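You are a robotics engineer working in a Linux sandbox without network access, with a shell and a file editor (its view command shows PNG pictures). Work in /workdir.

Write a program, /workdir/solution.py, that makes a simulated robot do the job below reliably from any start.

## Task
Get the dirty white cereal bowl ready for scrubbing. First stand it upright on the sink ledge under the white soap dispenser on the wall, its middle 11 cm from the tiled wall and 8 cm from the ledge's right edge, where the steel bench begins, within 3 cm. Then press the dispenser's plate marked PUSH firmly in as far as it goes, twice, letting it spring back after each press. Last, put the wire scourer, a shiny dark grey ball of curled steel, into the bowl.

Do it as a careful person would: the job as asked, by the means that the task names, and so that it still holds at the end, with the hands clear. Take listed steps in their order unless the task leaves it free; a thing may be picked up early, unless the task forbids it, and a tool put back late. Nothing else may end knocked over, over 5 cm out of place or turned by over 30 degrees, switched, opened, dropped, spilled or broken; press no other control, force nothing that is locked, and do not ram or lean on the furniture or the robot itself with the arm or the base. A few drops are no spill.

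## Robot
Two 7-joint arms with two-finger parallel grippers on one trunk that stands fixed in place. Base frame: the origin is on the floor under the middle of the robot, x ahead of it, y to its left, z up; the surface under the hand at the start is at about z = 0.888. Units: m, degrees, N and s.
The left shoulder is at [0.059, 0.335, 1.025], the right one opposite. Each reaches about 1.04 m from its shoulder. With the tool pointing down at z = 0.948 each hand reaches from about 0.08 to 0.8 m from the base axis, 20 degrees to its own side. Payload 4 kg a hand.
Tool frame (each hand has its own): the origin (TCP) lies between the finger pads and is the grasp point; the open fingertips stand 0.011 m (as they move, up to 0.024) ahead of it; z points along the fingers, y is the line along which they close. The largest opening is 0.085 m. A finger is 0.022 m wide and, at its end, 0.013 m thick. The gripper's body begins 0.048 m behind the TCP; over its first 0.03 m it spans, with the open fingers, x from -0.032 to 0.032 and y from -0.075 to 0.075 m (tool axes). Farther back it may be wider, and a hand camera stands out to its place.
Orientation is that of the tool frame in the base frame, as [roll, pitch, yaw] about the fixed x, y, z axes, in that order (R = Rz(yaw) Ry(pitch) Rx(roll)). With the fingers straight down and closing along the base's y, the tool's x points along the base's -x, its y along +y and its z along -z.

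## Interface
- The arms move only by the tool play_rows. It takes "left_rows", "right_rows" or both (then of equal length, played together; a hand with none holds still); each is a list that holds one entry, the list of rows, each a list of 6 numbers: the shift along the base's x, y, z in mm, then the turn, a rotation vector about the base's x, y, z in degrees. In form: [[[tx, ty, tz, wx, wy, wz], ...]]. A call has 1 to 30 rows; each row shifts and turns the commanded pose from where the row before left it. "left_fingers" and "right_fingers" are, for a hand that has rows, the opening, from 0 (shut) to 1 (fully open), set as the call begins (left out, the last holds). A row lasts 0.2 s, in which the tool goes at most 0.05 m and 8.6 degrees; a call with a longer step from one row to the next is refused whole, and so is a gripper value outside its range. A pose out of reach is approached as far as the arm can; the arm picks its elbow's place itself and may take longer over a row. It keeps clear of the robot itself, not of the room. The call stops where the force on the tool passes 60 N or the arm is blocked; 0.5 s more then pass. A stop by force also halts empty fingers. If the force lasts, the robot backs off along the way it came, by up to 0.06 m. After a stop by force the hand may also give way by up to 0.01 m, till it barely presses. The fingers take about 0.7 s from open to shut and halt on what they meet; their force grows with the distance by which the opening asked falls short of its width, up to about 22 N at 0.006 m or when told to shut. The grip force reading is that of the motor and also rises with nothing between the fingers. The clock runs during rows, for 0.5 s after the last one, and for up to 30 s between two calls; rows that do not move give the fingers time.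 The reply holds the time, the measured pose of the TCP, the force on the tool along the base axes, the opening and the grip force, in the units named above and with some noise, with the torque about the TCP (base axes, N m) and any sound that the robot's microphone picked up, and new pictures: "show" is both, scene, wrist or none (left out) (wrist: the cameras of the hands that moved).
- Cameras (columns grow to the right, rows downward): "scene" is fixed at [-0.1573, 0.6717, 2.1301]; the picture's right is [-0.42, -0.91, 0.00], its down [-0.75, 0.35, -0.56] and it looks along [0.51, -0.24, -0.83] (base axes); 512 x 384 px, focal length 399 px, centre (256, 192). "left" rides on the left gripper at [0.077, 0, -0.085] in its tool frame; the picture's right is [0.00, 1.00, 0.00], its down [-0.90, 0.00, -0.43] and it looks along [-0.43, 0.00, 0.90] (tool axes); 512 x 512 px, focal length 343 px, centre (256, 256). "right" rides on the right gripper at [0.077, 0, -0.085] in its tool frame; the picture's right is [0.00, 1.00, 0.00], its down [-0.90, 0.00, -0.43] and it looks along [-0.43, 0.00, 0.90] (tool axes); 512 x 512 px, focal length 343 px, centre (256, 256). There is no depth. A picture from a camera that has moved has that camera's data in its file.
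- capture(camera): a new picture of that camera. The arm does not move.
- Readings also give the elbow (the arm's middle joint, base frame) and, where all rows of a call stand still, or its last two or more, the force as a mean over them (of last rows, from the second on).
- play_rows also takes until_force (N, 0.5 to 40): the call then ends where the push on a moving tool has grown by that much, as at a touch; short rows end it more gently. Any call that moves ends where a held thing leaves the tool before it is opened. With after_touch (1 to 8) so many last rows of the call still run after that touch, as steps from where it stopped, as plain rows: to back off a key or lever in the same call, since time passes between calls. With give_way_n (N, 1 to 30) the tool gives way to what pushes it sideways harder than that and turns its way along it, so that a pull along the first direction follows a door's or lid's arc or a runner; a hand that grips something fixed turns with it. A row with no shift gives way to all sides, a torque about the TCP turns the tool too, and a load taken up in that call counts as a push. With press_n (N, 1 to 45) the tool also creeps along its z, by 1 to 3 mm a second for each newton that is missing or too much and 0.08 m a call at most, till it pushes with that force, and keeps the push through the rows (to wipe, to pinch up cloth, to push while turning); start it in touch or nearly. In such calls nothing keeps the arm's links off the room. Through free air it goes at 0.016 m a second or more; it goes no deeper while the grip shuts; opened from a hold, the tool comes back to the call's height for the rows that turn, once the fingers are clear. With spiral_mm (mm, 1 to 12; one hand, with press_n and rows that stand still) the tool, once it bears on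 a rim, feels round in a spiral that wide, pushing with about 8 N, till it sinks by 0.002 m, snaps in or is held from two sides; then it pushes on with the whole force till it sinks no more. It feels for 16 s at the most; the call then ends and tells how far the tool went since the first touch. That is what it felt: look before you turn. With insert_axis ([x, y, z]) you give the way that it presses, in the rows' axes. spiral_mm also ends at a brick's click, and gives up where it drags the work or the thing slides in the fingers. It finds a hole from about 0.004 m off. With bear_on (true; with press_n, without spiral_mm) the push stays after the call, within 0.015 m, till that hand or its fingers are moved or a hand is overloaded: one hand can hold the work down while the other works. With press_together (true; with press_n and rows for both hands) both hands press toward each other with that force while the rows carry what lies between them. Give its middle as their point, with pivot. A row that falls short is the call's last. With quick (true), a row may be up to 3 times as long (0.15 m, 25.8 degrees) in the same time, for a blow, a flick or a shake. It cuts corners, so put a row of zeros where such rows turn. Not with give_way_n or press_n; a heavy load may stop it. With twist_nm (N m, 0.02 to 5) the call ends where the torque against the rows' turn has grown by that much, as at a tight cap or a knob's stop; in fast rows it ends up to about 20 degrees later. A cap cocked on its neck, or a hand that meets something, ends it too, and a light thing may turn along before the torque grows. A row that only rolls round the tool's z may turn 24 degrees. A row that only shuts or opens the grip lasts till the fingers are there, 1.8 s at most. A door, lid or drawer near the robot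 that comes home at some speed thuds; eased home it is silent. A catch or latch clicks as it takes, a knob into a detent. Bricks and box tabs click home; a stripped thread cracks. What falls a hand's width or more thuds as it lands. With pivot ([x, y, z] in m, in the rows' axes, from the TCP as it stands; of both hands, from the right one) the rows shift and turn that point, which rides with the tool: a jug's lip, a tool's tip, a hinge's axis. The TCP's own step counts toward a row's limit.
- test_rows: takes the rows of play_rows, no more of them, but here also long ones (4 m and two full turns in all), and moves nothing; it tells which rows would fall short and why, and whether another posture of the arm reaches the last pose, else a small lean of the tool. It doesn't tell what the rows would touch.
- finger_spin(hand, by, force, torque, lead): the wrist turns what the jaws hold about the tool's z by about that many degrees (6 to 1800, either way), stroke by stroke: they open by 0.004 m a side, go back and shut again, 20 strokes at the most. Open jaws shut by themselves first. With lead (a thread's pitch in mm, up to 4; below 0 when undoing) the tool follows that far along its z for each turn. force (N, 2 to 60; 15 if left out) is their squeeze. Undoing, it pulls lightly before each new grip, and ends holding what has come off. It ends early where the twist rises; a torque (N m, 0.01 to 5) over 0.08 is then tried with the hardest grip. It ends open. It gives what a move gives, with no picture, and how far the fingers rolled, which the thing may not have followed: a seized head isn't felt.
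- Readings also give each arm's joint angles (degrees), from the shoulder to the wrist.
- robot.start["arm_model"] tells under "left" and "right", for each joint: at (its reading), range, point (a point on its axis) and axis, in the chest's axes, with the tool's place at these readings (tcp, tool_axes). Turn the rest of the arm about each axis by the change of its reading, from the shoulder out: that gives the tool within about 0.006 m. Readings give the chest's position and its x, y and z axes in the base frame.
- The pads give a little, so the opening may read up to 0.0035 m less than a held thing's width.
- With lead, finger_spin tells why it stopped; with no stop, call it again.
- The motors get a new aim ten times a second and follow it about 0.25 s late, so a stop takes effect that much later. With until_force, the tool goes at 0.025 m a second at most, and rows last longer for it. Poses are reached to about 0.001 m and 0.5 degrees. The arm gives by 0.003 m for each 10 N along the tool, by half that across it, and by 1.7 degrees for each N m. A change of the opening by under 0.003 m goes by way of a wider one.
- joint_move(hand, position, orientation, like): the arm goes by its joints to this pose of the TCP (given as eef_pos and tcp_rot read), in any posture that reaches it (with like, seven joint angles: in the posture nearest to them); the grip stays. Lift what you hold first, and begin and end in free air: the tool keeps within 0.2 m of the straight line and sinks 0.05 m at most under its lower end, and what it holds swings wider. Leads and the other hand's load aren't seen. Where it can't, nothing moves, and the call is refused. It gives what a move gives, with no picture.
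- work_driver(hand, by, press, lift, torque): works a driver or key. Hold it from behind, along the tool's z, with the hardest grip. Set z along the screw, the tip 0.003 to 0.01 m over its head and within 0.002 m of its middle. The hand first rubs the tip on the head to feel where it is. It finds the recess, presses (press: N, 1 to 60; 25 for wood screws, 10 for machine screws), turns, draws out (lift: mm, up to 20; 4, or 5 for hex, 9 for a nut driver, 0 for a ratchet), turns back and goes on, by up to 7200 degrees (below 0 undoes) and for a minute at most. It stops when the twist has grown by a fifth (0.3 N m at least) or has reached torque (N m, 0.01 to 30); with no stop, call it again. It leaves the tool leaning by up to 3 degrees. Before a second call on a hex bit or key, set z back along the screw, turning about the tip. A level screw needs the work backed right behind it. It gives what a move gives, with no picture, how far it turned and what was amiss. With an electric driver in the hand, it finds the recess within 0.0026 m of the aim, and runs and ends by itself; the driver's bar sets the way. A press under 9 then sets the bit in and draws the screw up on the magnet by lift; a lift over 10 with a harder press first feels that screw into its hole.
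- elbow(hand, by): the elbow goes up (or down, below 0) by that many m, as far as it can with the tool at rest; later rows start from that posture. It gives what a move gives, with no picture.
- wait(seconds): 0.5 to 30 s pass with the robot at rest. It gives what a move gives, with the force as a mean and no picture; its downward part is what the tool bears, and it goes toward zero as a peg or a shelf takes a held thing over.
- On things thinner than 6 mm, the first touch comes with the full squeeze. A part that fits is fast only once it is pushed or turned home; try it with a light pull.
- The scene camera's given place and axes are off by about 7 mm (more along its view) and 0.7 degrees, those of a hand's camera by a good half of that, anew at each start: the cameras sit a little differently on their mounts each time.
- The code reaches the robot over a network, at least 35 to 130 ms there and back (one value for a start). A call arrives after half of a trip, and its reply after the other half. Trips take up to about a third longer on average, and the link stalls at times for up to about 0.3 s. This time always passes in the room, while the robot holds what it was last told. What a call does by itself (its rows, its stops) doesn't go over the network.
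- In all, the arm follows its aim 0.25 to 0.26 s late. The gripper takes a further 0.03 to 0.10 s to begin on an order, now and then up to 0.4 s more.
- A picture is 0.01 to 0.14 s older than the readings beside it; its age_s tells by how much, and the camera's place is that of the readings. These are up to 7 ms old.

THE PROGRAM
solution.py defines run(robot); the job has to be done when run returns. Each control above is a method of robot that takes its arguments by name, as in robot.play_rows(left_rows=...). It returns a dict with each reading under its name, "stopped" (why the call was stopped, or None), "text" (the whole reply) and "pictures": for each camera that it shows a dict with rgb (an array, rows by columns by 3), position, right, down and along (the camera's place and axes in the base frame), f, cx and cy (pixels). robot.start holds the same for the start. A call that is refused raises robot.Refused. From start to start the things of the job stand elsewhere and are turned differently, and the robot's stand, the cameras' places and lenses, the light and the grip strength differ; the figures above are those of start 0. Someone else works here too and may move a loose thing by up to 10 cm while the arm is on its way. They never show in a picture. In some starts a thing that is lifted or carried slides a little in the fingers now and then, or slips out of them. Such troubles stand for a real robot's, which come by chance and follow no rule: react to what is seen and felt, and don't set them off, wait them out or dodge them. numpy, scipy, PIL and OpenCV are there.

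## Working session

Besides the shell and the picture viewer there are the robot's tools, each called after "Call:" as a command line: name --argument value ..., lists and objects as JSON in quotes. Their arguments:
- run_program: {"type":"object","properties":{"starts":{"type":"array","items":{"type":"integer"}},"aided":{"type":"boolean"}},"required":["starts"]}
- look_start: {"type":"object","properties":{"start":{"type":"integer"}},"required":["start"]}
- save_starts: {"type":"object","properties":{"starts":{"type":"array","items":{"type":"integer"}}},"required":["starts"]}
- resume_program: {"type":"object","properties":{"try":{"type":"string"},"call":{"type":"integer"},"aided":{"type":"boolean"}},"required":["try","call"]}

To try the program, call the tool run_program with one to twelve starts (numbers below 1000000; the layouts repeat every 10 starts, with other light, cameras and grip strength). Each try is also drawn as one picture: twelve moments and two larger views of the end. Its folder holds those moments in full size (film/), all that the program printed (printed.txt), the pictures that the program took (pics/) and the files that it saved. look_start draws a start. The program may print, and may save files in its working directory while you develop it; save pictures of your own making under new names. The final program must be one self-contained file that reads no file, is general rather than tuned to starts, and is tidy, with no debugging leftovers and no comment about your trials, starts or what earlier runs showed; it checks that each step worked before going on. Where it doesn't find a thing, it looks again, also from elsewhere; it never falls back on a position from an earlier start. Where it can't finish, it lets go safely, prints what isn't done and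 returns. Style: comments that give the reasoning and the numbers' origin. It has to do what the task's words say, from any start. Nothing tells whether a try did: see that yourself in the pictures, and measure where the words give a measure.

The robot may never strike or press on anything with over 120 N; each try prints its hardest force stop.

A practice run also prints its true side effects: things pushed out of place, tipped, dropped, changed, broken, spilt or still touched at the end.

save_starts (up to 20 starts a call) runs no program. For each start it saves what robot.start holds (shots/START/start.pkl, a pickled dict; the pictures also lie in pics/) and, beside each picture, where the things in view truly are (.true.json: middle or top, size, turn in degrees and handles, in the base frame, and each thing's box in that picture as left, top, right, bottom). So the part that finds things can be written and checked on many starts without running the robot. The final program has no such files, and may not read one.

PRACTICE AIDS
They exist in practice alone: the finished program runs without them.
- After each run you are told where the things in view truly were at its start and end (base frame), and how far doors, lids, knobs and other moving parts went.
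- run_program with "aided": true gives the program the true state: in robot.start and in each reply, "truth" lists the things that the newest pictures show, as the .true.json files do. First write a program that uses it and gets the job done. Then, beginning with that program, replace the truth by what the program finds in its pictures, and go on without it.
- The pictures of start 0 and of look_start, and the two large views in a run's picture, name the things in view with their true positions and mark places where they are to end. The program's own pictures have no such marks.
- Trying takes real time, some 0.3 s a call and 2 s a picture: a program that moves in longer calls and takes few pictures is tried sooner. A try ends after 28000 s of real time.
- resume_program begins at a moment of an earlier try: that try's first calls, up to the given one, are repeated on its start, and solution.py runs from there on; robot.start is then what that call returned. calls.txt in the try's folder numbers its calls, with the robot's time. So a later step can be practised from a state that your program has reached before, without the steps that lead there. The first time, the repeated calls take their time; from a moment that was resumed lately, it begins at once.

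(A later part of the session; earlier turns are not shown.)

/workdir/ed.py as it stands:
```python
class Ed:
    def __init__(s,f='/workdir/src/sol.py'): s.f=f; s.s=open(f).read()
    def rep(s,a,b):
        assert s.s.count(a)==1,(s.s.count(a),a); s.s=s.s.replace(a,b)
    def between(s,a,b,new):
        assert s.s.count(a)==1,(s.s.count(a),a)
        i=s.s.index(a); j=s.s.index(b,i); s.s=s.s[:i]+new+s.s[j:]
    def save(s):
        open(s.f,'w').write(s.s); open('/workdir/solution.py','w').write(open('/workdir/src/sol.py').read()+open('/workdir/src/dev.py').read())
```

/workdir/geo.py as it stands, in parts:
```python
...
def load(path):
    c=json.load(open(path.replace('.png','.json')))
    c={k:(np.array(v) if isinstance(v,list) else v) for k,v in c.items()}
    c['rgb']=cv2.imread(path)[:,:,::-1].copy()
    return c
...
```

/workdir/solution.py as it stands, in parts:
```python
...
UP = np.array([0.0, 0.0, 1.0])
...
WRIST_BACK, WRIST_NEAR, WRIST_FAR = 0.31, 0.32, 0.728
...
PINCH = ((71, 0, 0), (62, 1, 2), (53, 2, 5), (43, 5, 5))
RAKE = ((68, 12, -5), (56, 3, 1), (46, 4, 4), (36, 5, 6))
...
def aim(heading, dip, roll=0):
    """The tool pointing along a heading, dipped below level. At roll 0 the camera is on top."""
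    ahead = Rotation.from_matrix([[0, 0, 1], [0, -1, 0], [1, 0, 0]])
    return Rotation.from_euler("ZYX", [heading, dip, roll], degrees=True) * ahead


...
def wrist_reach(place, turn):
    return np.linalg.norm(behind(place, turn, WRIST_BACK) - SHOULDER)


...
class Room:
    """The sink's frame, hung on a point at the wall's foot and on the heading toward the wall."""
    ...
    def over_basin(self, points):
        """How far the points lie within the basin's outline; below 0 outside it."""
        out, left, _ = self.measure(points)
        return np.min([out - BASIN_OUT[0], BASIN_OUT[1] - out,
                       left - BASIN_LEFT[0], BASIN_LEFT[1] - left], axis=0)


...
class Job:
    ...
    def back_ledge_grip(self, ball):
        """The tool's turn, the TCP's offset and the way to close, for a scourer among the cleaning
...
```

Call:
run_program --starts '[80,81,84]' --aided true

```text
start 80: the program ran to its end; ended at 230 s after 109 calls; force stops 0; side effects: none; picture: runs/031_start80/film.png
truly, at the start (base frame, m): cereal bowl middle [0.38, 0.395, 0.914], turned -90.0 degrees; sink ledge top [0.54, 0.395, 0.88], turned -90.0 degrees; dish soap dispenser push pad middle [0.802, 0.36, 1.172], slid to -0.0 (shut 0.0, open 0.012); wire scourer middle [0.77, 1.032, 0.905]; dish brush middle [0.528, -0.33, 0.908], turned 86.0 degrees; teaspoon middle [0.48, -0.435, 0.895], turned -88.0 degrees; ramekin middle [0.595, -0.1, 0.935], turned -90.0 degrees; sponge middle [0.69, -0.25, 0.904]; spoon middle [0.48, 0.02, 0.897], turned -86.0 degrees; dinner plate middle [0.71, -0.48, 0.9], turned -90.0 degrees; top drawer middle [0.354, -0.542, 0.732], slid to 0.0 (shut 0.0, open 0.42)
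truly, at the end (base frame, m): cereal bowl middle [0.795, 0.369, 0.914], turned -58.0 degrees; sink ledge top [0.54, 0.395, 0.88], turned -90.0 degrees; dish soap dispenser push pad middle [0.802, 0.36, 1.172], slid to -0.0 (shut 0.0, open 0.012); wire scourer middle [0.786, 0.378, 0.922]; dish brush middle [0.528, -0.33, 0.908], turned 86.0 degrees; teaspoon middle [0.48, -0.435, 0.895], turned -88.0 degrees; mug middle [0.595, 0.16, 0.959], turned 60.0 degrees; spray trigger middle [0.834, 0.583, 1.112], turned to -0.0 degrees (shut 0.0, open 20.0); spray head middle [0.83, 0.607, 1.023], turned -80.0 degrees; ramekin middle [0.595, -0.1, 0.935], turned -90.0 degrees; sponge middle [0.69, -0.25, 0.904]; spoon middle [0.48, 0.02, 0.897], turned -86.0 degrees; tap lever middle [0.75, 0.688, 0.979], turned to 0.0 degrees (shut 0.0, open 38.0); spray bottle middle [0.826, 0.628, 0.998], turned -80.0 degrees; dish rack middle [0.675, 0.04, 0.951], turned -90.0 degrees; dinner plate middle [0.71, -0.48, 0.9], turned -90.0 degrees
truly, parts that move: dish soap dispenser push pad slides from 0 (shut) to 12 (open) mm: -0 at the start, -0 to 12 on the way, -0 at the end; top drawer slides from 0 (shut) to 420 (open) mm: 0 at the start, 0 to 0 on the way, 0 at the end; spray trigger turns from 0 (shut) to 20 (open) degrees: -0 at the start, -0 to -0 on the way, -0 at the end; tap spout turns from -55 (shut) to 55 (open) degrees: 0 at the start, 0 to 0 on the way, 0 at the end; tap lever turns from 0 (shut) to 38 (open) degrees: 0 at the start, 0 to 0 on the way, 0 at the end; tap heat knob turns from 0 (shut) to 60 (open) degrees: -0 at the start, -0 to -0 on the way, -0 at the end; cream cleaner flip lid turns from 0 (shut) to 165 (open) degrees: 150 at the start, 150 to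 150 on the way, 150 at the end
after release 0.0103 [0.489, 0.365, 0.931]
Hitch: dropped at C.
lies at [0.283 0.391 0.625]
Done.
cpu 24 sim 229.8

start 81: the program ran to its end; ended at 228 s after 108 calls; force stops 0; side effects: none; picture: runs/031_start81/film.png
truly, at the start (base frame, m): cereal bowl middle [0.348, 0.353, 0.914], turned -178.0 degrees; sink ledge top [0.54, 0.345, 0.88], turned -90.0 degrees; dish soap dispenser push pad middle [0.802, 0.31, 1.172], slid to -0.0 (shut 0.0, open 0.012); wire scourer middle [0.77, 0.982, 0.905]; dish brush middle [0.528, -0.38, 0.908], turned 86.0 degrees; teaspoon middle [0.48, -0.485, 0.895], turned -88.0 degrees; ramekin middle [0.595, -0.15, 0.935], turned -90.0 degrees; spoon middle [0.48, -0.03, 0.897], turned -86.0 degrees; sponge middle [0.69, -0.3, 0.904]
truly, at the end (base frame, m): cereal bowl middle [0.798, 0.32, 0.914], turned -126.0 degrees; sink ledge top [0.54, 0.345, 0.88], turned -90.0 degrees; dish soap dispenser push pad middle [0.802, 0.31, 1.172], slid to -0.0 (shut 0.0, open 0.012); wire scourer middle [0.798, 0.322, 0.916]; dish brush middle [0.528, -0.38, 0.908], turned 86.0 degrees; teaspoon middle [0.48, -0.485, 0.895], turned -88.0 degrees; mug middle [0.595, 0.11, 0.959], turned 60.0 degrees; ramekin middle [0.595, -0.15, 0.935], turned -90.0 degrees; spray trigger middle [0.834, 0.533, 1.112], turned to -0.0 degrees (shut 0.0, open 20.0); spray head middle [0.83, 0.557, 1.023], turned -80.0 degrees; spoon middle [0.48, -0.03, 0.897], turned -86.0 degrees; sponge middle [0.69, -0.3, 0.904]; tap lever middle [0.75, 0.638, 0.979], turned to 0.0 degrees (shut 0.0, open 38.0); spray bottle middle [0.826, 0.578, 0.998], turned -80.0 degrees; tap spout middle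 [0.729, 0.72, 1.199], turned to 0.0 degrees (shut -55.0, open 55.0); dish rack middle [0.675, -0.01, 0.951], turned -90.0 degrees
truly, parts that move: dish soap dispenser push pad slides from 0 (shut) to 12 (open) mm: -0 at the start, -0 to 12 on the way, -0 at the end; spray trigger turns from 0 (shut) to 20 (open) degrees: -0 at the start, -0 to -0 on the way, -0 at the end; tap spout turns from -55 (shut) to 55 (open) degrees: 0 at the start, 0 to 0 on the way, 0 at the end; tap lever turns from 0 (shut) to 38 (open) degrees: 0 at the start, 0 to 0 on the way, 0 at the end; tap heat knob turns from 0 (shut) to 60 (open) degrees: -0 at the start, -0 to -0 on the way, -0 at the end; cream cleaner flip lid turns from 0 (shut) to 165 (open) degrees: 150 at the start, 150 to 150 on the way, 150 at the end
after release 0.0118 [0.463, 0.324, 0.935]
Hitch: dropped at B.
lies at [0.251 0.401 0.617]
Done.
cpu 25 sim 227.8

start 84: the program ran to its end; ended at 234 s after 112 calls; force stops 0; side effects: none; picture: runs/031_start84/film.png
truly, at the start (base frame, m): cereal bowl middle [0.371, 0.345, 0.914], turned -90.0 degrees; sink ledge top [0.54, 0.345, 0.88], turned -90.0 degrees; dish soap dispenser push pad middle [0.802, 0.31, 1.172], slid to -0.0 (shut 0.0, open 0.012); wire scourer middle [0.77, 0.982, 0.905]; dish brush middle [0.528, -0.38, 0.908], turned 86.0 degrees; teaspoon middle [0.48, -0.485, 0.895], turned -88.0 degrees; ramekin middle [0.595, -0.15, 0.935], turned -90.0 degrees; spoon middle [0.48, -0.03, 0.897], turned -86.0 degrees; sponge middle [0.69, -0.3, 0.904]
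truly, at the end (base frame, m): cereal bowl middle [0.796, 0.322, 0.914], turned -40.0 degrees; sink ledge top [0.54, 0.345, 0.88], turned -90.0 degrees; dish soap dispenser push pad middle [0.802, 0.31, 1.172], slid to -0.0 (shut 0.0, open 0.012); wire scourer middle [0.791, 0.323, 0.916]; dish brush middle [0.528, -0.38, 0.908], turned 86.0 degrees; teaspoon middle [0.48, -0.485, 0.895], turned -88.0 degrees; mug middle [0.595, 0.11, 0.959], turned 60.0 degrees; ramekin middle [0.595, -0.15, 0.935], turned -90.0 degrees; spray trigger middle [0.834, 0.533, 1.112], turned to -0.0 degrees (shut 0.0, open 20.0); spray head middle [0.83, 0.557, 1.023], turned -80.0 degrees; spoon middle [0.48, -0.03, 0.897], turned -86.0 degrees; sponge middle [0.69, -0.3, 0.904]; tap lever middle [0.75, 0.638, 0.979], turned to 0.0 degrees (shut 0.0, open 38.0); spray bottle middle [0.826, 0.578, 0.998], turned -80.0 degrees; tap spout middle [0.729, 0.72, 1.199], turned to 0.0 degrees (shut -55.0, open 55.0); dish rack middle [0.675, -0.01, 0.951], turned -90.0 degrees
truly, parts that move: dish soap dispenser push pad slides from 0 (shut) to 12 (open) mm: -0 at the start, -0 to 12 on the way, -0 at the end; spray trigger turns from 0 (shut) to 20 (open) degrees: -0 at the start, -0 to -0 on the way, -0 at the end; tap spout turns from -55 (shut) to 55 (open) degrees: 0 at the start, 0 to 0 on the way, 0 at the end; tap lever turns from 0 (shut) to 38 (open) degrees: 0 at the start, 0 to 0 on the way, 0 at the end; tap heat knob turns from 0 (shut) to 60 (open) degrees: -0 at the start, -0 to -0 on the way, -0 at the end; cream cleaner flip lid turns from 0 (shut) to 165 (open) degrees: 150 at the start, 150 to 150 on the way, 150 at the end
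after release 0.0105 [0.481, 0.324, 0.932]
Hitch: dropped at E.
lies at [0.346 0.059 0.902]
Done.
cpu 31 sim 234.2
```

```bash
cd /workdir && cat > mkfinal.py <<'E'
import re
s=''.join(l for l in open('/workdir/src/sol.py') if not re.match(r'\s*note\(',l))
open('/workdir/solution.py','w').write(s)
E
python - <<'E'
from ed import Ed
e=Ed()
e.rep('''    best, ball, upturned = 0.0, None, False
''','''    best, ball, upturned = 0.0, None, False
''')
e.save()
E
python mkfinal.py; grep -n "note\|truth\|start" solution.py; python -m pyflakes solution.py 2>&1 | head; awk 'length>120' solution.py; wc -l solution.py
```

```text
409:        self.robot, self.reading, self.mount = robot, robot.start, MOUNT
410:        self.view = View(robot.start["pictures"]["left"], self)
python3.13: No module named pyflakes
859 solution.py
```

```bash
cd /workdir && python - <<'E'
from ed import Ed
e=Ed()
e.between('''        for dip in range(36, 20, -1):''','''    def open_grip''','''        heading = self.room.yaw + 40
        # The TCP stops 9 mm short of the ball's middle: just deep enough for a firm hold.
        short = np.array([0, 0, -0.009])
        for dip in range(36, 20, -1):
            turn = aim(heading, dip)
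            if wrist_reach(ball + turn.apply(short), turn) < WRIST_FAR:
                break
        if self.room.over_basin(ball) > -0.012:
            # It overhangs the basin. One finger goes under it and one over it, which leaves alone
            # what lies to either side. The lower one leans left, away from the rim. Seen from this
            # side, the ball's outline lies 2 mm nearer to the lower finger than its middle does.
            turn = aim(heading, dip, -76)
            return turn, turn.apply(short + [0, 0.002, 0]), RAKE
        # From both sides, with the finger that is over the ledge raised.
        turn = aim(heading, dip, -10)
        return turn, turn.apply(short) + 0.006 * UP, PINCH

''')
e.save()
E
python mkfinal.py; python - <<'E'
import sys; sys.path.insert(0,'/workdir')
import solution as s, numpy as np, ast
j=s.Job.__new__(s.Job)
for off in ((0,0),(0,-.05),(.05,-.1),(.05,-.05)):
    j.room=s.Room(np.array([.9+off[0],.29+off[1],0]),0); b=np.array([.766+off[0],1.032+off[1],.905])
    t,o,st=j.back_ledge_grip(b); print(off,round(np.degrees(np.arcsin(-t.apply([0,0,1])[2]))),np.round(t.inv().apply(o)*1000,1),st is s.RAKE,round(float(j.room.over_basin(b)),4))
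src=open('/workdir/solution.py').read(); T=ast.parse(src)
names=[n.name for n in ast.walk(T) if isinstance(n,(ast.FunctionDef,ast.ClassDef))]+[t.id for n in T.body if isinstance(n,ast.Assign) for x in n.targets for t in ast.walk(x) if isinstance(t,ast.Name)]
import re
print('used once:',[n for n in names if len(re.findall(r'\b'+n+r'\b',src))<2])
E
```

```text
(0, 0) 32 [-0.  2. -9.] True -0.001
(0, -0.05) 36 [-0.  2. -9.] True -0.001
(0.05, -0.1) 36 [-0.  2. -9.] True -0.001
(0.05, -0.05) 32 [-0.  2. -9.] True -0.001
used once: []
```

```bash
cd /workdir && python - <<'E'
import glob,re,pickle,numpy as np,sys
sys.path.insert(0,'src'); import sol
V=[]
for d in sorted(glob.glob('runs/0*_start*')):
    try: N=open(d+'/notes.txt').read().split('\n'); L=pickle.load(open(d+'/log.pkl','rb'))
    except Exception: continue
    w=[n for n in N if ' wall ' in n]; se=[n for n in N if ' seam ' in n and ' e[' in n]; sc=[n for n in N if ' scourer ' in n and ' e[' in n]
    if not(w and se and sc): continue
    yaw=eval(w[-1].split(' ',3)[3])[1]; e=np.array(eval(se[-1].split(' e')[-1]))/1000; b=np.array(eval(sc[0].split(' e')[-1]))/1000
    room=sol.Room(np.array([.9,.29,0])+e,yaw); V.append((round(1000*room.over_basin(np.array([.77,1.032,.905])+b)),yaw,round(e[0]*1000),d[5:]))
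V.sort(); print(len(V),[v[0] for v in V]); print(V[:4],V[-2:])
E
```

```text
48 [-40, -25, -16, -14, -12, -11, -11, -11, -11, -10, -9, -9, -9, -9, -9, -8, -8, -8, -8, -7, -7, -7, -6, -6, -6, -5, -5, -5, -4, -4, -4, -3, -3, -3, -3, -2, -2, -2, 2, 2, 2, 4, 4, 5, 6, 6, 9, 10]
[(-40, 2.2451, -6, '010_start2'), (-25, 1.25, -3, '031_start80'), (-16, 0.75, -1, '011_start21'), (-14, 0.75, 2, '016_start43')] [(9, -1.0, -3, '015_start32'), (10, -0.75, -1, '011_start23')]
```

```bash
cd /workdir && python - <<'E'
from ed import Ed
e=Ed()
e.rep('''        if self.room.over_basin(ball) > -0.012:
            # It overhangs the basin.''','''        # This far from the survey, 2 degrees of error in the wall's heading shift the rim by 26 mm.
        # So a ball that seems near it is taken to overhang it, till a finger has felt otherwise.
        if self.room.over_basin(ball) > -0.035 and not self.blocked:
            # It overhangs the basin.''')
e.rep('''            # It overhangs the basin. One finger goes under it and one over it, which leaves alone
            # what lies to either side. The lower one leans left, away from the rim. Seen from this
            # side, the ball's outline lies 2 mm nearer to the lower finger than its middle does.
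''','''            # One finger goes under it and one over it, which leaves alone what lies to either
            # side. The lower one leans left, away from the rim. Seen from here, the ball's outline
            # lies 2 mm nearer to the lower finger than its middle does.
''')
e.save()
E
python mkfinal.py; grep -n "def back_ledge_grip" -A32 solution.py; python -c "import solution"
```

```text
705:    def back_ledge_grip(self, ball):
706-        """The tool's turn, the TCP's offset and the way to close, for a scourer among the cleaning
707-        things behind the basin.
708-
709-        The hand comes from over the basin, the one free side; a heading of 40 passes between the
710-        bottles and the cupboard. It dips as far as the arm's reach allows, up to 36, beyond which
711-        the fingertips would meet what stands behind the ball.
712-        """
713-        heading = self.room.yaw + 40
714-        # The TCP stops 9 mm short of the ball's middle: just deep enough for a firm hold.
715-        short = np.array([0, 0, -0.009])
716-        for dip in range(36, 20, -1):
717-            turn = aim(heading, dip)
718-            if wrist_reach(ball + turn.apply(short), turn) < WRIST_FAR:
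719-                break
720-        # This far from the survey, 2 degrees of error in the wall's heading shift the rim by 26 mm.
721-        # So a ball that seems near it is taken to overhang it, till a finger has felt otherwise.
722-        if self.room.over_basin(ball) > -0.035 and not self.blocked:
723-            # One finger goes under it and one over it, which leaves alone what lies to either
724-            # side. The lower one leans left, away from the rim. Seen from here, the ball's outline
725-            # lies 2 mm nearer to the lower finger than its middle does.
726-            turn = aim(heading, dip, -76)
727-            return turn, turn.apply(short + [0, 0.002, 0]), RAKE
728-        # From both sides, with the finger that is over the ledge raised.
729-        turn = aim(heading, dip, -10)
730-        return turn, turn.apply(short) + 0.006 * UP, PINCH
731-
732-    def open_grip(self, ball):
733-        """The same for a scourer that lies free: a steep grasp, in reach, that keeps clear of the
734-        basin's sides, the wall with its dispenser, the rack and the bowl."""
735-        # The hand as balls (x, y, z, radius in the tool frame) at the fingertips, the knuckles,
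736-        # the camera and along the wrist.
737-        parts = np.array([[0, 0.048, 0.005, 0.012], [0, -0.048, 0.005, 0.012], [0, 0.055, -0.06, 0.025],
```

Call:
run_program --starts '[100,101,102,103,104,105,106,107,108,109]'

```text
start 100: the program ran to its end; ended at 167 s after 80 calls; force stops 0; side effects: none; picture: runs/032_start100/film.png
truly, at the start (base frame, m): cereal bowl middle [0.38, 0.395, 0.914], turned -90.0 degrees; sink ledge top [0.54, 0.395, 0.88], turned -90.0 degrees; dish soap dispenser push pad middle [0.802, 0.36, 1.172], slid to -0.0 (shut 0.0, open 0.012); wire scourer middle [0.77, 1.032, 0.905]; dish brush middle [0.528, -0.33, 0.908], turned 86.0 degrees; teaspoon middle [0.48, -0.435, 0.895], turned -88.0 degrees; ramekin middle [0.595, -0.1, 0.935], turned -90.0 degrees; sponge middle [0.69, -0.25, 0.904]; spoon middle [0.48, 0.02, 0.897], turned -86.0 degrees; dinner plate middle [0.71, -0.48, 0.9], turned -90.0 degrees; top drawer middle [0.354, -0.542, 0.732], slid to 0.0 (shut 0.0, open 0.42)
truly, at the end (base frame, m): cereal bowl middle [0.784, 0.373, 0.914], turned -59.0 degrees; sink ledge top [0.54, 0.395, 0.88], turned -90.0 degrees; dish soap dispenser push pad middle [0.802, 0.36, 1.172], slid to -0.0 (shut 0.0, open 0.012); wire scourer middle [0.784, 0.366, 0.91]; dish brush middle [0.528, -0.33, 0.908], turned 86.0 degrees; teaspoon middle [0.48, -0.435, 0.895], turned -88.0 degrees; mug middle [0.595, 0.16, 0.959], turned 60.0 degrees; spray trigger middle [0.834, 0.583, 1.112], turned to -0.0 degrees (shut 0.0, open 20.0); spray head middle [0.83, 0.607, 1.023], turned -80.0 degrees; ramekin middle [0.595, -0.1, 0.935], turned -90.0 degrees; sponge middle [0.69, -0.25, 0.904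]; tap lever middle [0.75, 0.688, 0.979], turned to 0.0 degrees (shut 0.0, open 38.0); spoon middle [0.48, 0.02, 0.897], turned -86.0 degrees; spray bottle middle [0.826, 0.628, 0.998], turned -80.0 degrees; tap spout middle [0.729, 0.77, 1.199], turned to 0.0 degrees (shut -55.0, open 55.0); dish rack middle [0.675, 0.04, 0.951], turned -90.0 degrees
truly, parts that move: dish soap dispenser push pad slides from 0 (shut) to 12 (open) mm: -0 at the start, -0 to 12 on the way, -0 at the end; top drawer slides from 0 (shut) to 420 (open) mm: 0 at the start, 0 to 0 on the way, 0 at the end; spray trigger turns from 0 (shut) to 20 (open) degrees: -0 at the start, -0 to -0 on the way, -0 at the end; tap spout turns from -55 (shut) to 55 (open) degrees: 0 at the start, 0 to 0 on the way, 0 at the end; tap lever turns from 0 (shut) to 38 (open) degrees: 0 at the start, 0 to 0 on the way, 0 at the end; tap heat knob turns from 0 (shut) to 60 (open) degrees: -0 at the start, -0 to -0 on the way, -0 at the end; cream cleaner flip lid turns from 0 (shut) to 165 (open) degrees: 150 at the start, 150 to 150 on the way, 150 at the end
Hitch: the bowl is no longer where it was.
Done.

start 101: the program ran to its end; ended at 162 s after 74 calls; force stops 0; side effects: none; picture: runs/032_start101/film.png
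truly, at the start (base frame, m): cereal bowl middle [0.348, 0.353, 0.914], turned -178.0 degrees; sink ledge top [0.54, 0.345, 0.88], turned -90.0 degrees; dish soap dispenser push pad middle [0.802, 0.31, 1.172], slid to -0.0 (shut 0.0, open 0.012); wire scourer middle [0.77, 0.982, 0.905]; dish brush middle [0.528, -0.38, 0.908], turned 86.0 degrees; teaspoon middle [0.48, -0.485, 0.895], turned -88.0 degrees; ramekin middle [0.595, -0.15, 0.935], turned -90.0 degrees; spoon middle [0.48, -0.03, 0.897], turned -86.0 degrees; sponge middle [0.69, -0.3, 0.904]
truly, at the end (base frame, m): cereal bowl middle [0.794, 0.321, 0.914], turned -128.0 degrees; sink ledge top [0.54, 0.345, 0.88], turned -90.0 degrees; dish soap dispenser push pad middle [0.802, 0.31, 1.172], slid to -0.0 (shut 0.0, open 0.012); wire scourer middle [0.792, 0.311, 0.911]; dish brush middle [0.528, -0.38, 0.908], turned 86.0 degrees; teaspoon middle [0.48, -0.485, 0.895], turned -88.0 degrees; mug middle [0.595, 0.11, 0.959], turned 60.0 degrees; ramekin middle [0.595, -0.15, 0.935], turned -90.0 degrees; spray trigger middle [0.834, 0.533, 1.112], turned to -0.0 degrees (shut 0.0, open 20.0); spray head middle [0.83, 0.557, 1.023], turned -80.0 degrees; spoon middle [0.48, -0.03, 0.897], turned -86.0 degrees; sponge middle [0.69, -0.3, 0.904]; tap lever middle [0.75, 0.638, 0.979], turned to 0.0 degrees (shut 0.0, open 38.0); spray bottle middle [0.826, 0.578, 0.998], turned -80.0 degrees; tap spout middle [0.729, 0.72, 1.199], turned to 0.0 degrees (shut -55.0, open 55.0); dish rack middle [0.675, -0.01, 0.951], turned -90.0 degrees
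truly, parts that move: dish soap dispenser push pad slides from 0 (shut) to 12 (open) mm: -0 at the start, -0 to 12 on the way, -0 at the end; spray trigger turns from 0 (shut) to 20 (open) degrees: -0 at the start, -0 to -0 on the way, -0 at the end; tap spout turns from -55 (shut) to 55 (open) degrees: 0 at the start, 0 to 0 on the way, 0 at the end; tap lever turns from 0 (shut) to 38 (open) degrees: 0 at the start, 0 to 0 on the way, 0 at the end; tap heat knob turns from 0 (shut) to 60 (open) degrees: -0 at the start, -0 to -0 on the way, -0 at the end; cream cleaner flip lid turns from 0 (shut) to 165 (open) degrees: 150 at the start, 150 to 150 on the way, 150 at the end
Done.

start 102: the program ran to its end; ended at 171 s after 81 calls; force stops 0; side effects: none; picture: runs/032_start102/film.png
truly, at the start (base frame, m): cereal bowl middle [0.355, 0.273, 0.914], turned 179.0 degrees; sink ledge top [0.59, 0.295, 0.88], turned -90.0 degrees; dish soap dispenser push pad middle [0.852, 0.26, 1.172], slid to -0.0 (shut 0.0, open 0.012); wire scourer middle [0.82, 0.932, 0.905]; dish brush middle [0.578, -0.43, 0.908], turned 86.0 degrees; teaspoon middle [0.53, -0.535, 0.895], turned -88.0 degrees; spoon middle [0.53, -0.08, 0.897], turned -86.0 degrees; ramekin middle [0.645, -0.2, 0.935], turned -90.0 degrees; sponge middle [0.74, -0.35, 0.904]
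truly, at the end (base frame, m): cereal bowl middle [0.845, 0.266, 0.914], turned -154.0 degrees; sink ledge top [0.59, 0.295, 0.88], turned -90.0 degrees; dish soap dispenser push pad middle [0.852, 0.26, 1.172], slid to -0.0 (shut 0.0, open 0.012); wire scourer middle [0.845, 0.256, 0.911]; dish brush middle [0.578, -0.43, 0.908], turned 86.0 degrees; mug middle [0.645, 0.06, 0.959], turned 60.0 degrees; spray trigger middle [0.884, 0.483, 1.112], turned to -0.0 degrees (shut 0.0, open 20.0); teaspoon middle [0.53, -0.535, 0.895], turned -88.0 degrees; spoon middle [0.53, -0.08, 0.897], turned -86.0 degrees; ramekin middle [0.645, -0.2, 0.935], turned -90.0 degrees; spray head middle [0.88, 0.507, 1.023], turned -80.0 degrees; tap lever middle [0.8, 0.588, 0.979], turned to 0.0 degrees (shut 0.0, open 38.0); spray bottle middle [0.876, 0.528, 0.998], turned -80.0 degrees; tap spout middle [0.779, 0.67, 1.199], turned to 0.0 degrees (shut -55.0, open 55.0); sponge middle [0.74, -0.35, 0.904]; dish rack middle [0.725, -0.06, 0.951], turned -90.0 degrees
truly, parts that move: dish soap dispenser push pad slides from 0 (shut) to 12 (open) mm: -0 at the start, -0 to 12 on the way, -0 at the end; spray trigger turns from 0 (shut) to 20 (open) degrees: -0 at the start, -0 to -0 on the way, -0 at the end; tap spout turns from -55 (shut) to 55 (open) degrees: 0 at the start, 0 to 0 on the way, 0 at the end; tap lever turns from 0 (shut) to 38 (open) degrees: 0 at the start, 0 to 0 on the way, 0 at the end; tap heat knob turns from 0 (shut) to 60 (open) degrees: -0 at the start, -0 to -0 on the way, -0 at the end; cream cleaner flip lid turns from 0 (shut) to 165 (open) degrees: 150 at the start, 150 to 150 on the way, 150 at the end
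Hitch: the bowl is no longer where it was.
Done.

start 103: the program ran to its end; ended at 169 s after 84 calls; force stops 0; side effects: none; picture: runs/032_start103/film.png
truly, at the start (base frame, m): cereal bowl middle [0.356, 0.345, 0.914], turned -90.0 degrees; sink ledge top [0.54, 0.345, 0.88], turned -90.0 degrees; dish soap dispenser push pad middle [0.802, 0.31, 1.172], slid to -0.0 (shut 0.0, open 0.012); wire scourer middle [0.77, 0.982, 0.905]; dish brush middle [0.528, -0.38, 0.908], turned 86.0 degrees; teaspoon middle [0.48, -0.485, 0.895], turned -88.0 degrees; ramekin middle [0.595, -0.15, 0.935], turned -90.0 degrees; spoon middle [0.48, -0.03, 0.897], turned -86.0 degrees; sponge middle [0.69, -0.3, 0.904]
truly, at the end (base frame, m): cereal bowl middle [0.792, 0.321, 0.914], turned -52.0 degrees; sink ledge top [0.54, 0.345, 0.88], turned -90.0 degrees; dish soap dispenser push pad middle [0.802, 0.31, 1.172], slid to -0.0 (shut 0.0, open 0.012); wire scourer middle [0.789, 0.31, 0.912]; dish brush middle [0.528, -0.38, 0.908], turned 86.0 degrees; teaspoon middle [0.48, -0.485, 0.895], turned -88.0 degrees; mug middle [0.595, 0.11, 0.959], turned 60.0 degrees; ramekin middle [0.595, -0.15, 0.935], turned -90.0 degrees; spray trigger middle [0.834, 0.533, 1.112], turned to -0.0 degrees (shut 0.0, open 20.0); spray head middle [0.83, 0.557, 1.023], turned -80.0 degrees; spoon middle [0.48, -0.03, 0.897], turned -86.0 degrees; sponge middle [0.69, -0.3, 0.904]; tap lever middle [0.75, 0.638, 0.979], turned to 0.0 degrees (shut 0.0, open 38.0); spray bottle middle [0.826, 0.578, 0.998], turned -80.0 degrees; dish rack middle [0.675, -0.01, 0.951], turned -90.0 degrees; tap spout middle [0.729, 0.72, 1.199], turned to 0.0 degrees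 (shut -55.0, open 55.0)
truly, parts that move: dish soap dispenser push pad slides from 0 (shut) to 12 (open) mm: -0 at the start, -0 to 12 on the way, -0 at the end; spray trigger turns from 0 (shut) to 20 (open) degrees: -0 at the start, -0 to -0 on the way, -0 at the end; tap spout turns from -55 (shut) to 55 (open) degrees: 0 at the start, 0 to 0 on the way, 0 at the end; tap lever turns from 0 (shut) to 38 (open) degrees: 0 at the start, 0 to 0 on the way, 0 at the end; tap heat knob turns from 0 (shut) to 60 (open) degrees: -0 at the start, -0 to -0 on the way, -0 at the end; cream cleaner flip lid turns from 0 (shut) to 165 (open) degrees: 150 at the start, 150 to 150 on the way, 150 at the end
Hitch: the bowl is no longer where it was.
Done.

start 104: the program ran to its end; ended at 152 s after 74 calls; force stops 0; side effects: none; picture: runs/032_start104/film.png
truly, at the start (base frame, m): cereal bowl middle [0.371, 0.345, 0.914], turned -90.0 degrees; sink ledge top [0.54, 0.345, 0.88], turned -90.0 degrees; dish soap dispenser push pad middle [0.802, 0.31, 1.172], slid to -0.0 (shut 0.0, open 0.012); wire scourer middle [0.77, 0.982, 0.905]; dish brush middle [0.528, -0.38, 0.908], turned 86.0 degrees; teaspoon middle [0.48, -0.485, 0.895], turned -88.0 degrees; ramekin middle [0.595, -0.15, 0.935], turned -90.0 degrees; spoon middle [0.48, -0.03, 0.897], turned -86.0 degrees; sponge middle [0.69, -0.3, 0.904]
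truly, at the end (base frame, m): cereal bowl middle [0.79, 0.323, 0.914], turned -40.0 degrees; sink ledge top [0.54, 0.345, 0.88], turned -90.0 degrees; dish soap dispenser push pad middle [0.802, 0.31, 1.172], slid to -0.0 (shut 0.0, open 0.012); wire scourer middle [0.79, 0.312, 0.911]; dish brush middle [0.528, -0.38, 0.908], turned 86.0 degrees; teaspoon middle [0.48, -0.485, 0.895], turned -88.0 degrees; mug middle [0.595, 0.11, 0.959], turned 60.0 degrees; ramekin middle [0.595, -0.15, 0.935], turned -90.0 degrees; spray trigger middle [0.834, 0.533, 1.112], turned to -0.0 degrees (shut 0.0, open 20.0); spray head middle [0.83, 0.557, 1.023], turned -80.0 degrees; spoon middle [0.48, -0.03, 0.897], turned -86.0 degrees; sponge middle [0.69, -0.3, 0.904]; tap lever middle [0.75, 0.638, 0.979], turned to 0.0 degrees (shut 0.0, open 38.0); spray bottle middle [0.826, 0.578, 0.998], turned -80.0 degrees; dish rack middle [0.675, -0.01, 0.951], turned -90.0 degrees; tap spout middle [0.729, 0.72, 1.199], turned to 0.0 degrees (shut -55.0, open 55.0)
truly, parts that move: dish soap dispenser push pad slides from 0 (shut) to 12 (open) mm: -0 at the start, -0 to 12 on the way, -0 at the end; spray trigger turns from 0 (shut) to 20 (open) degrees: -0 at the start, -0 to -0 on the way, -0 at the end; tap spout turns from -55 (shut) to 55 (open) degrees: 0 at the start, 0 to 0 on the way, 0 at the end; tap lever turns from 0 (shut) to 38 (open) degrees: 0 at the start, 0 to 0 on the way, 0 at the end; tap heat knob turns from 0 (shut) to 60 (open) degrees: -0 at the start, -0 to -0 on the way, -0 at the end; cream cleaner flip lid turns from 0 (shut) to 165 (open) degrees: 150 at the start, 150 to 150 on the way, 150 at the end
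Done.

start 105: the program ran to its end; ended at 158 s after 74 calls; force stops 0; side effects: none; picture: runs/032_start105/film.png
truly, at the start (base frame, m): cereal bowl middle [0.4, 0.345, 0.914], turned -90.0 degrees; sink ledge top [0.59, 0.345, 0.88], turned -90.0 degrees; dish soap dispenser push pad middle [0.852, 0.31, 1.172], slid to -0.0 (shut 0.0, open 0.012); wire scourer middle [0.82, 0.982, 0.905]; dish brush middle [0.578, -0.38, 0.908], turned 86.0 degrees; teaspoon middle [0.53, -0.485, 0.895], turned -88.0 degrees; ramekin middle [0.645, -0.15, 0.935], turned -90.0 degrees; spoon middle [0.53, -0.03, 0.897], turned -86.0 degrees; sponge middle [0.74, -0.3, 0.904]
truly, at the end (base frame, m): cereal bowl middle [0.841, 0.323, 0.914], turned -50.0 degrees; sink ledge top [0.59, 0.345, 0.88], turned -90.0 degrees; dish soap dispenser push pad middle [0.852, 0.31, 1.172], slid to -0.0 (shut 0.0, open 0.012); wire scourer middle [0.839, 0.315, 0.91]; dish brush middle [0.578, -0.38, 0.908], turned 86.0 degrees; mug middle [0.645, 0.11, 0.959], turned 60.0 degrees; teaspoon middle [0.53, -0.485, 0.895], turned -88.0 degrees; spray trigger middle [0.884, 0.533, 1.112], turned to -0.0 degrees (shut 0.0, open 20.0); spray head middle [0.88, 0.557, 1.023], turned -80.0 degrees; ramekin middle [0.645, -0.15, 0.935], turned -90.0 degrees; spoon middle [0.53, -0.03, 0.897], turned -86.0 degrees; tap lever middle [0.8, 0.638, 0.979], turned to 0.0 degrees (shut 0.0, open 38.0); spray bottle middle [0.876, 0.578, 0.998], turned -80.0 degrees; dish rack middle [0.725, -0.01, 0.951], turned -90.0 degrees; tap spout middle [0.779, 0.72, 1.199], turned to 0.0 degrees (shut -55.0, open 55.0); sponge middle [0.74, -0.3, 0.904]
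truly, parts that move: dish soap dispenser push pad slides from 0 (shut) to 12 (open) mm: -0 at the start, -0 to 12 on the way, -0 at the end; spray trigger turns from 0 (shut) to 20 (open) degrees: -0 at the start, -0 to -0 on the way, -0 at the end; tap spout turns from -55 (shut) to 55 (open) degrees: 0 at the start, 0 to 0 on the way, 0 at the end; tap lever turns from 0 (shut) to 38 (open) degrees: 0 at the start, 0 to 0 on the way, 0 at the end; tap heat knob turns from 0 (shut) to 60 (open) degrees: -0 at the start, -0 to -0 on the way, -0 at the end; cream cleaner flip lid turns from 0 (shut) to 165 (open) degrees: 150 at the start, 150 to 150 on the way, 150 at the end
Done.

start 106: the program ran to its end; ended at 154 s after 74 calls; force stops 0; side effects: none; picture: runs/032_start106/film.png
truly, at the start (base frame, m): cereal bowl middle [0.437, 0.345, 0.914], turned 178.0 degrees; sink ledge top [0.54, 0.345, 0.88], turned -90.0 degrees; dish soap dispenser push pad middle [0.802, 0.31, 1.172], slid to -0.0 (shut 0.0, open 0.012); wire scourer middle [0.77, 0.982, 0.905]; dish brush middle [0.528, -0.38, 0.908], turned 86.0 degrees; teaspoon middle [0.48, -0.485, 0.895], turned -88.0 degrees; ramekin middle [0.595, -0.15, 0.935], turned -90.0 degrees; spoon middle [0.48, -0.03, 0.897], turned -86.0 degrees; sponge middle [0.69, -0.3, 0.904]
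truly, at the end (base frame, m): cereal bowl middle [0.795, 0.323, 0.914], turned -154.0 degrees; sink ledge top [0.54, 0.345, 0.88], turned -90.0 degrees; dish soap dispenser push pad middle [0.802, 0.31, 1.172], slid to -0.0 (shut 0.0, open 0.012); wire scourer middle [0.796, 0.312, 0.911]; dish brush middle [0.528, -0.38, 0.908], turned 86.0 degrees; teaspoon middle [0.48, -0.485, 0.895], turned -88.0 degrees; mug middle [0.595, 0.11, 0.959], turned 60.0 degrees; ramekin middle [0.595, -0.15, 0.935], turned -90.0 degrees; spray trigger middle [0.834, 0.533, 1.112], turned to -0.0 degrees (shut 0.0, open 20.0); spray head middle [0.83, 0.557, 1.023], turned -80.0 degrees; spoon middle [0.48, -0.03, 0.897], turned -86.0 degrees; sponge middle [0.69, -0.3, 0.904]; tap lever middle [0.75, 0.638, 0.979], turned to 0.0 degrees (shut 0.0, open 38.0); spray bottle middle [0.826, 0.578, 0.998], turned -80.0 degrees; tap spout middle [0.729, 0.72, 1.199], turned to 0.0 degrees (shut -55.0, open 55.0); dish rack middle [0.675, -0.01, 0.951], turned -90.0 degrees
truly, parts that move: dish soap dispenser push pad slides from 0 (shut) to 12 (open) mm: -0 at the start, -0 to 12 on the way, -0 at the end; spray trigger turns from 0 (shut) to 20 (open) degrees: -0 at the start, -0 to -0 on the way, -0 at the end; tap spout turns from -55 (shut) to 55 (open) degrees: 0 at the start, 0 to 0 on the way, 0 at the end; tap lever turns from 0 (shut) to 38 (open) degrees: 0 at the start, 0 to 0 on the way, 0 at the end; tap heat knob turns from 0 (shut) to 60 (open) degrees: -0 at the start, -0 to -0 on the way, -0 at the end; cream cleaner flip lid turns from 0 (shut) to 165 (open) degrees: 150 at the start, 150 to 150 on the way, 150 at the end
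Done.

start 107: the program ran to its end; ended at 160 s after 74 calls; force stops 0; side effects: none; picture: runs/032_start107/film.png
truly, at the start (base frame, m): cereal bowl middle [0.545, 0.345, 0.914], turned -90.0 degrees; sink ledge top [0.54, 0.345, 0.88], turned -90.0 degrees; dish soap dispenser push pad middle [0.802, 0.31, 1.172], slid to -0.0 (shut 0.0, open 0.012); wire scourer middle [0.77, 0.982, 0.905]; dish brush middle [0.528, -0.38, 0.908], turned 86.0 degrees; teaspoon middle [0.48, -0.485, 0.895], turned -88.0 degrees; ramekin middle [0.595, -0.15, 0.935], turned -90.0 degrees; spoon middle [0.48, -0.03, 0.897], turned -86.0 degrees; sponge middle [0.69, -0.3, 0.904]
truly, at the end (base frame, m): cereal bowl middle [0.794, 0.325, 0.914], turned -90.0 degrees; sink ledge top [0.54, 0.345, 0.88], turned -90.0 degrees; dish soap dispenser push pad middle [0.802, 0.31, 1.172], slid to -0.0 (shut 0.0, open 0.012); wire scourer middle [0.793, 0.316, 0.91]; dish brush middle [0.528, -0.38, 0.908], turned 86.0 degrees; teaspoon middle [0.48, -0.485, 0.895], turned -88.0 degrees; mug middle [0.595, 0.11, 0.959], turned 60.0 degrees; ramekin middle [0.595, -0.15, 0.935], turned -90.0 degrees; spray trigger middle [0.834, 0.533, 1.112], turned to -0.0 degrees (shut 0.0, open 20.0); spray head middle [0.83, 0.557, 1.023], turned -80.0 degrees; spoon middle [0.48, -0.03, 0.897], turned -86.0 degrees; sponge middle [0.69, -0.3, 0.904]; tap lever middle [0.75, 0.638, 0.979], turned to 0.0 degrees (shut 0.0, open 38.0); spray bottle middle [0.826, 0.578, 0.998], turned -80.0 degrees; tap spout middle [0.729, 0.72, 1.199], turned to 0.0 degrees (shut -55.0, open 55.0); dish rack middle [0.675, -0.01, 0.951], turned -90.0 degrees
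truly, parts that move: dish soap dispenser push pad slides from 0 (shut) to 12 (open) mm: -0 at the start, -0 to 12 on the way, -0 at the end; spray trigger turns from 0 (shut) to 20 (open) degrees: -0 at the start, -0 to -0 on the way, -0 at the end; tap spout turns from -55 (shut) to 55 (open) degrees: 0 at the start, 0 to 0 on the way, 0 at the end; tap lever turns from 0 (shut) to 38 (open) degrees: 0 at the start, 0 to 0 on the way, 0 at the end; tap heat knob turns from 0 (shut) to 60 (open) degrees: -0 at the start, -0 to -0 on the way, -0 at the end; cream cleaner flip lid turns from 0 (shut) to 165 (open) degrees: 150 at the start, 150 to 150 on the way, 150 at the end
Done.

start 108: the program ran to its end; ended at 149 s after 74 calls; force stops 0; side effects: none; picture: runs/032_start108/film.png
truly, at the start (base frame, m): cereal bowl middle [0.718, 0.325, 0.914], turned 0.0 degrees; sink ledge top [0.54, 0.345, 0.88], turned -90.0 degrees; dish soap dispenser push pad middle [0.802, 0.31, 1.172], slid to -0.0 (shut 0.0, open 0.012); wire scourer middle [0.77, 0.982, 0.905]; dish brush middle [0.528, -0.38, 0.908], turned 86.0 degrees; teaspoon middle [0.48, -0.485, 0.895], turned -88.0 degrees; ramekin middle [0.595, -0.15, 0.935], turned -90.0 degrees; spoon middle [0.48, -0.03, 0.897], turned -86.0 degrees; sponge middle [0.69, -0.3, 0.904]
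truly, at the end (base frame, m): cereal bowl middle [0.793, 0.322, 0.914], turned 1.0 degrees; sink ledge top [0.54, 0.345, 0.88], turned -90.0 degrees; dish soap dispenser push pad middle [0.802, 0.31, 1.172], slid to -0.0 (shut 0.0, open 0.012); wire scourer middle [0.799, 0.324, 0.924]; dish brush middle [0.528, -0.38, 0.908], turned 86.0 degrees; teaspoon middle [0.48, -0.485, 0.895], turned -88.0 degrees; mug middle [0.595, 0.11, 0.959], turned 60.0 degrees; ramekin middle [0.595, -0.15, 0.935], turned -90.0 degrees; spray trigger middle [0.834, 0.533, 1.112], turned to -0.0 degrees (shut 0.0, open 20.0); spray head middle [0.83, 0.557, 1.023], turned -80.0 degrees; spoon middle [0.48, -0.03, 0.897], turned -86.0 degrees; sponge middle [0.69, -0.3, 0.904]; tap lever middle [0.75, 0.638, 0.979], turned to 0.0 degrees (shut 0.0, open 38.0); spray bottle middle [0.826, 0.578, 0.998], turned -80.0 degrees; dish rack middle [0.675, -0.01, 0.951], turned -90.0 degrees; tap spout middle [0.729, 0.72, 1.199], turned to 0.0 degrees (shut -55.0, open 55.0)
truly, parts that move: dish soap dispenser push pad slides from 0 (shut) to 12 (open) mm: -0 at the start, -0 to 12 on the way, -0 at the end; spray trigger turns from 0 (shut) to 20 (open) degrees: -0 at the start, -0 to -0 on the way, -0 at the end; tap spout turns from -55 (shut) to 55 (open) degrees: 0 at the start, 0 to 0 on the way, 0 at the end; tap lever turns from 0 (shut) to 38 (open) degrees: 0 at the start, 0 to 0 on the way, 0 at the end; tap heat knob turns from 0 (shut) to 60 (open) degrees: -0 at the start, -0 to -0 on the way, -0 at the end; cream cleaner flip lid turns from 0 (shut) to 165 (open) degrees: 150 at the start, 150 to 150 on the way, 150 at the end
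Done.

start 109: the program ran to its end; ended at 156 s after 74 calls; force stops 0; side effects: none; picture: runs/032_start109/film.png
truly, at the start (base frame, m): cereal bowl middle [0.619, 0.345, 0.914], turned -90.0 degrees; sink ledge top [0.54, 0.345, 0.88], turned -90.0 degrees; dish soap dispenser push pad middle [0.802, 0.31, 1.172], slid to -0.0 (shut 0.0, open 0.012); wire scourer middle [0.77, 0.982, 0.905]; dish brush middle [0.528, -0.38, 0.908], turned 86.0 degrees; teaspoon middle [0.48, -0.485, 0.895], turned -88.0 degrees; ramekin middle [0.595, -0.15, 0.935], turned -90.0 degrees; spoon middle [0.48, -0.03, 0.897], turned -86.0 degrees; sponge middle [0.69, -0.3, 0.904]
truly, at the end (base frame, m): cereal bowl middle [0.794, 0.321, 0.914], turned -89.0 degrees; sink ledge top [0.54, 0.345, 0.88], turned -90.0 degrees; dish soap dispenser push pad middle [0.802, 0.31, 1.172], slid to -0.0 (shut 0.0, open 0.012); wire scourer middle [0.789, 0.312, 0.911]; dish brush middle [0.528, -0.38, 0.908], turned 86.0 degrees; teaspoon middle [0.48, -0.485, 0.895], turned -88.0 degrees; mug middle [0.595, 0.11, 0.959], turned 60.0 degrees; ramekin middle [0.595, -0.15, 0.935], turned -90.0 degrees; spray trigger middle [0.834, 0.533, 1.112], turned to -0.0 degrees (shut 0.0, open 20.0); spray head middle [0.83, 0.557, 1.023], turned -80.0 degrees; spoon middle [0.48, -0.03, 0.897], turned -86.0 degrees; sponge middle [0.69, -0.3, 0.904]; tap lever middle [0.75, 0.638, 0.979], turned to 0.0 degrees (shut 0.0, open 38.0); spray bottle middle [0.826, 0.578, 0.998], turned -80.0 degrees; tap spout middle [0.729, 0.72, 1.199], turned to 0.0 degrees (shut -55.0, open 55.0); dish rack middle [0.675, -0.01, 0.951], turned -90.0 degrees
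truly, parts that move: dish soap dispenser push pad slides from 0 (shut) to 12 (open) mm: -0 at the start, -0 to 12 on the way, -0 at the end; spray trigger turns from 0 (shut) to 20 (open) degrees: -0 at the start, -0 to -0 on the way, -0 at the end; tap spout turns from -55 (shut) to 55 (open) degrees: 0 at the start, 0 to 0 on the way, 0 at the end; tap lever turns from 0 (shut) to 38 (open) degrees: 0 at the start, 0 to 0 on the way, 0 at the end; tap heat knob turns from 0 (shut) to 60 (open) degrees: -0 at the start, -0 to -0 on the way, -0 at the end; cream cleaner flip lid turns from 0 (shut) to 165 (open) degrees: 150 at the start, 150 to 150 on the way, 150 at the end
Done.
```

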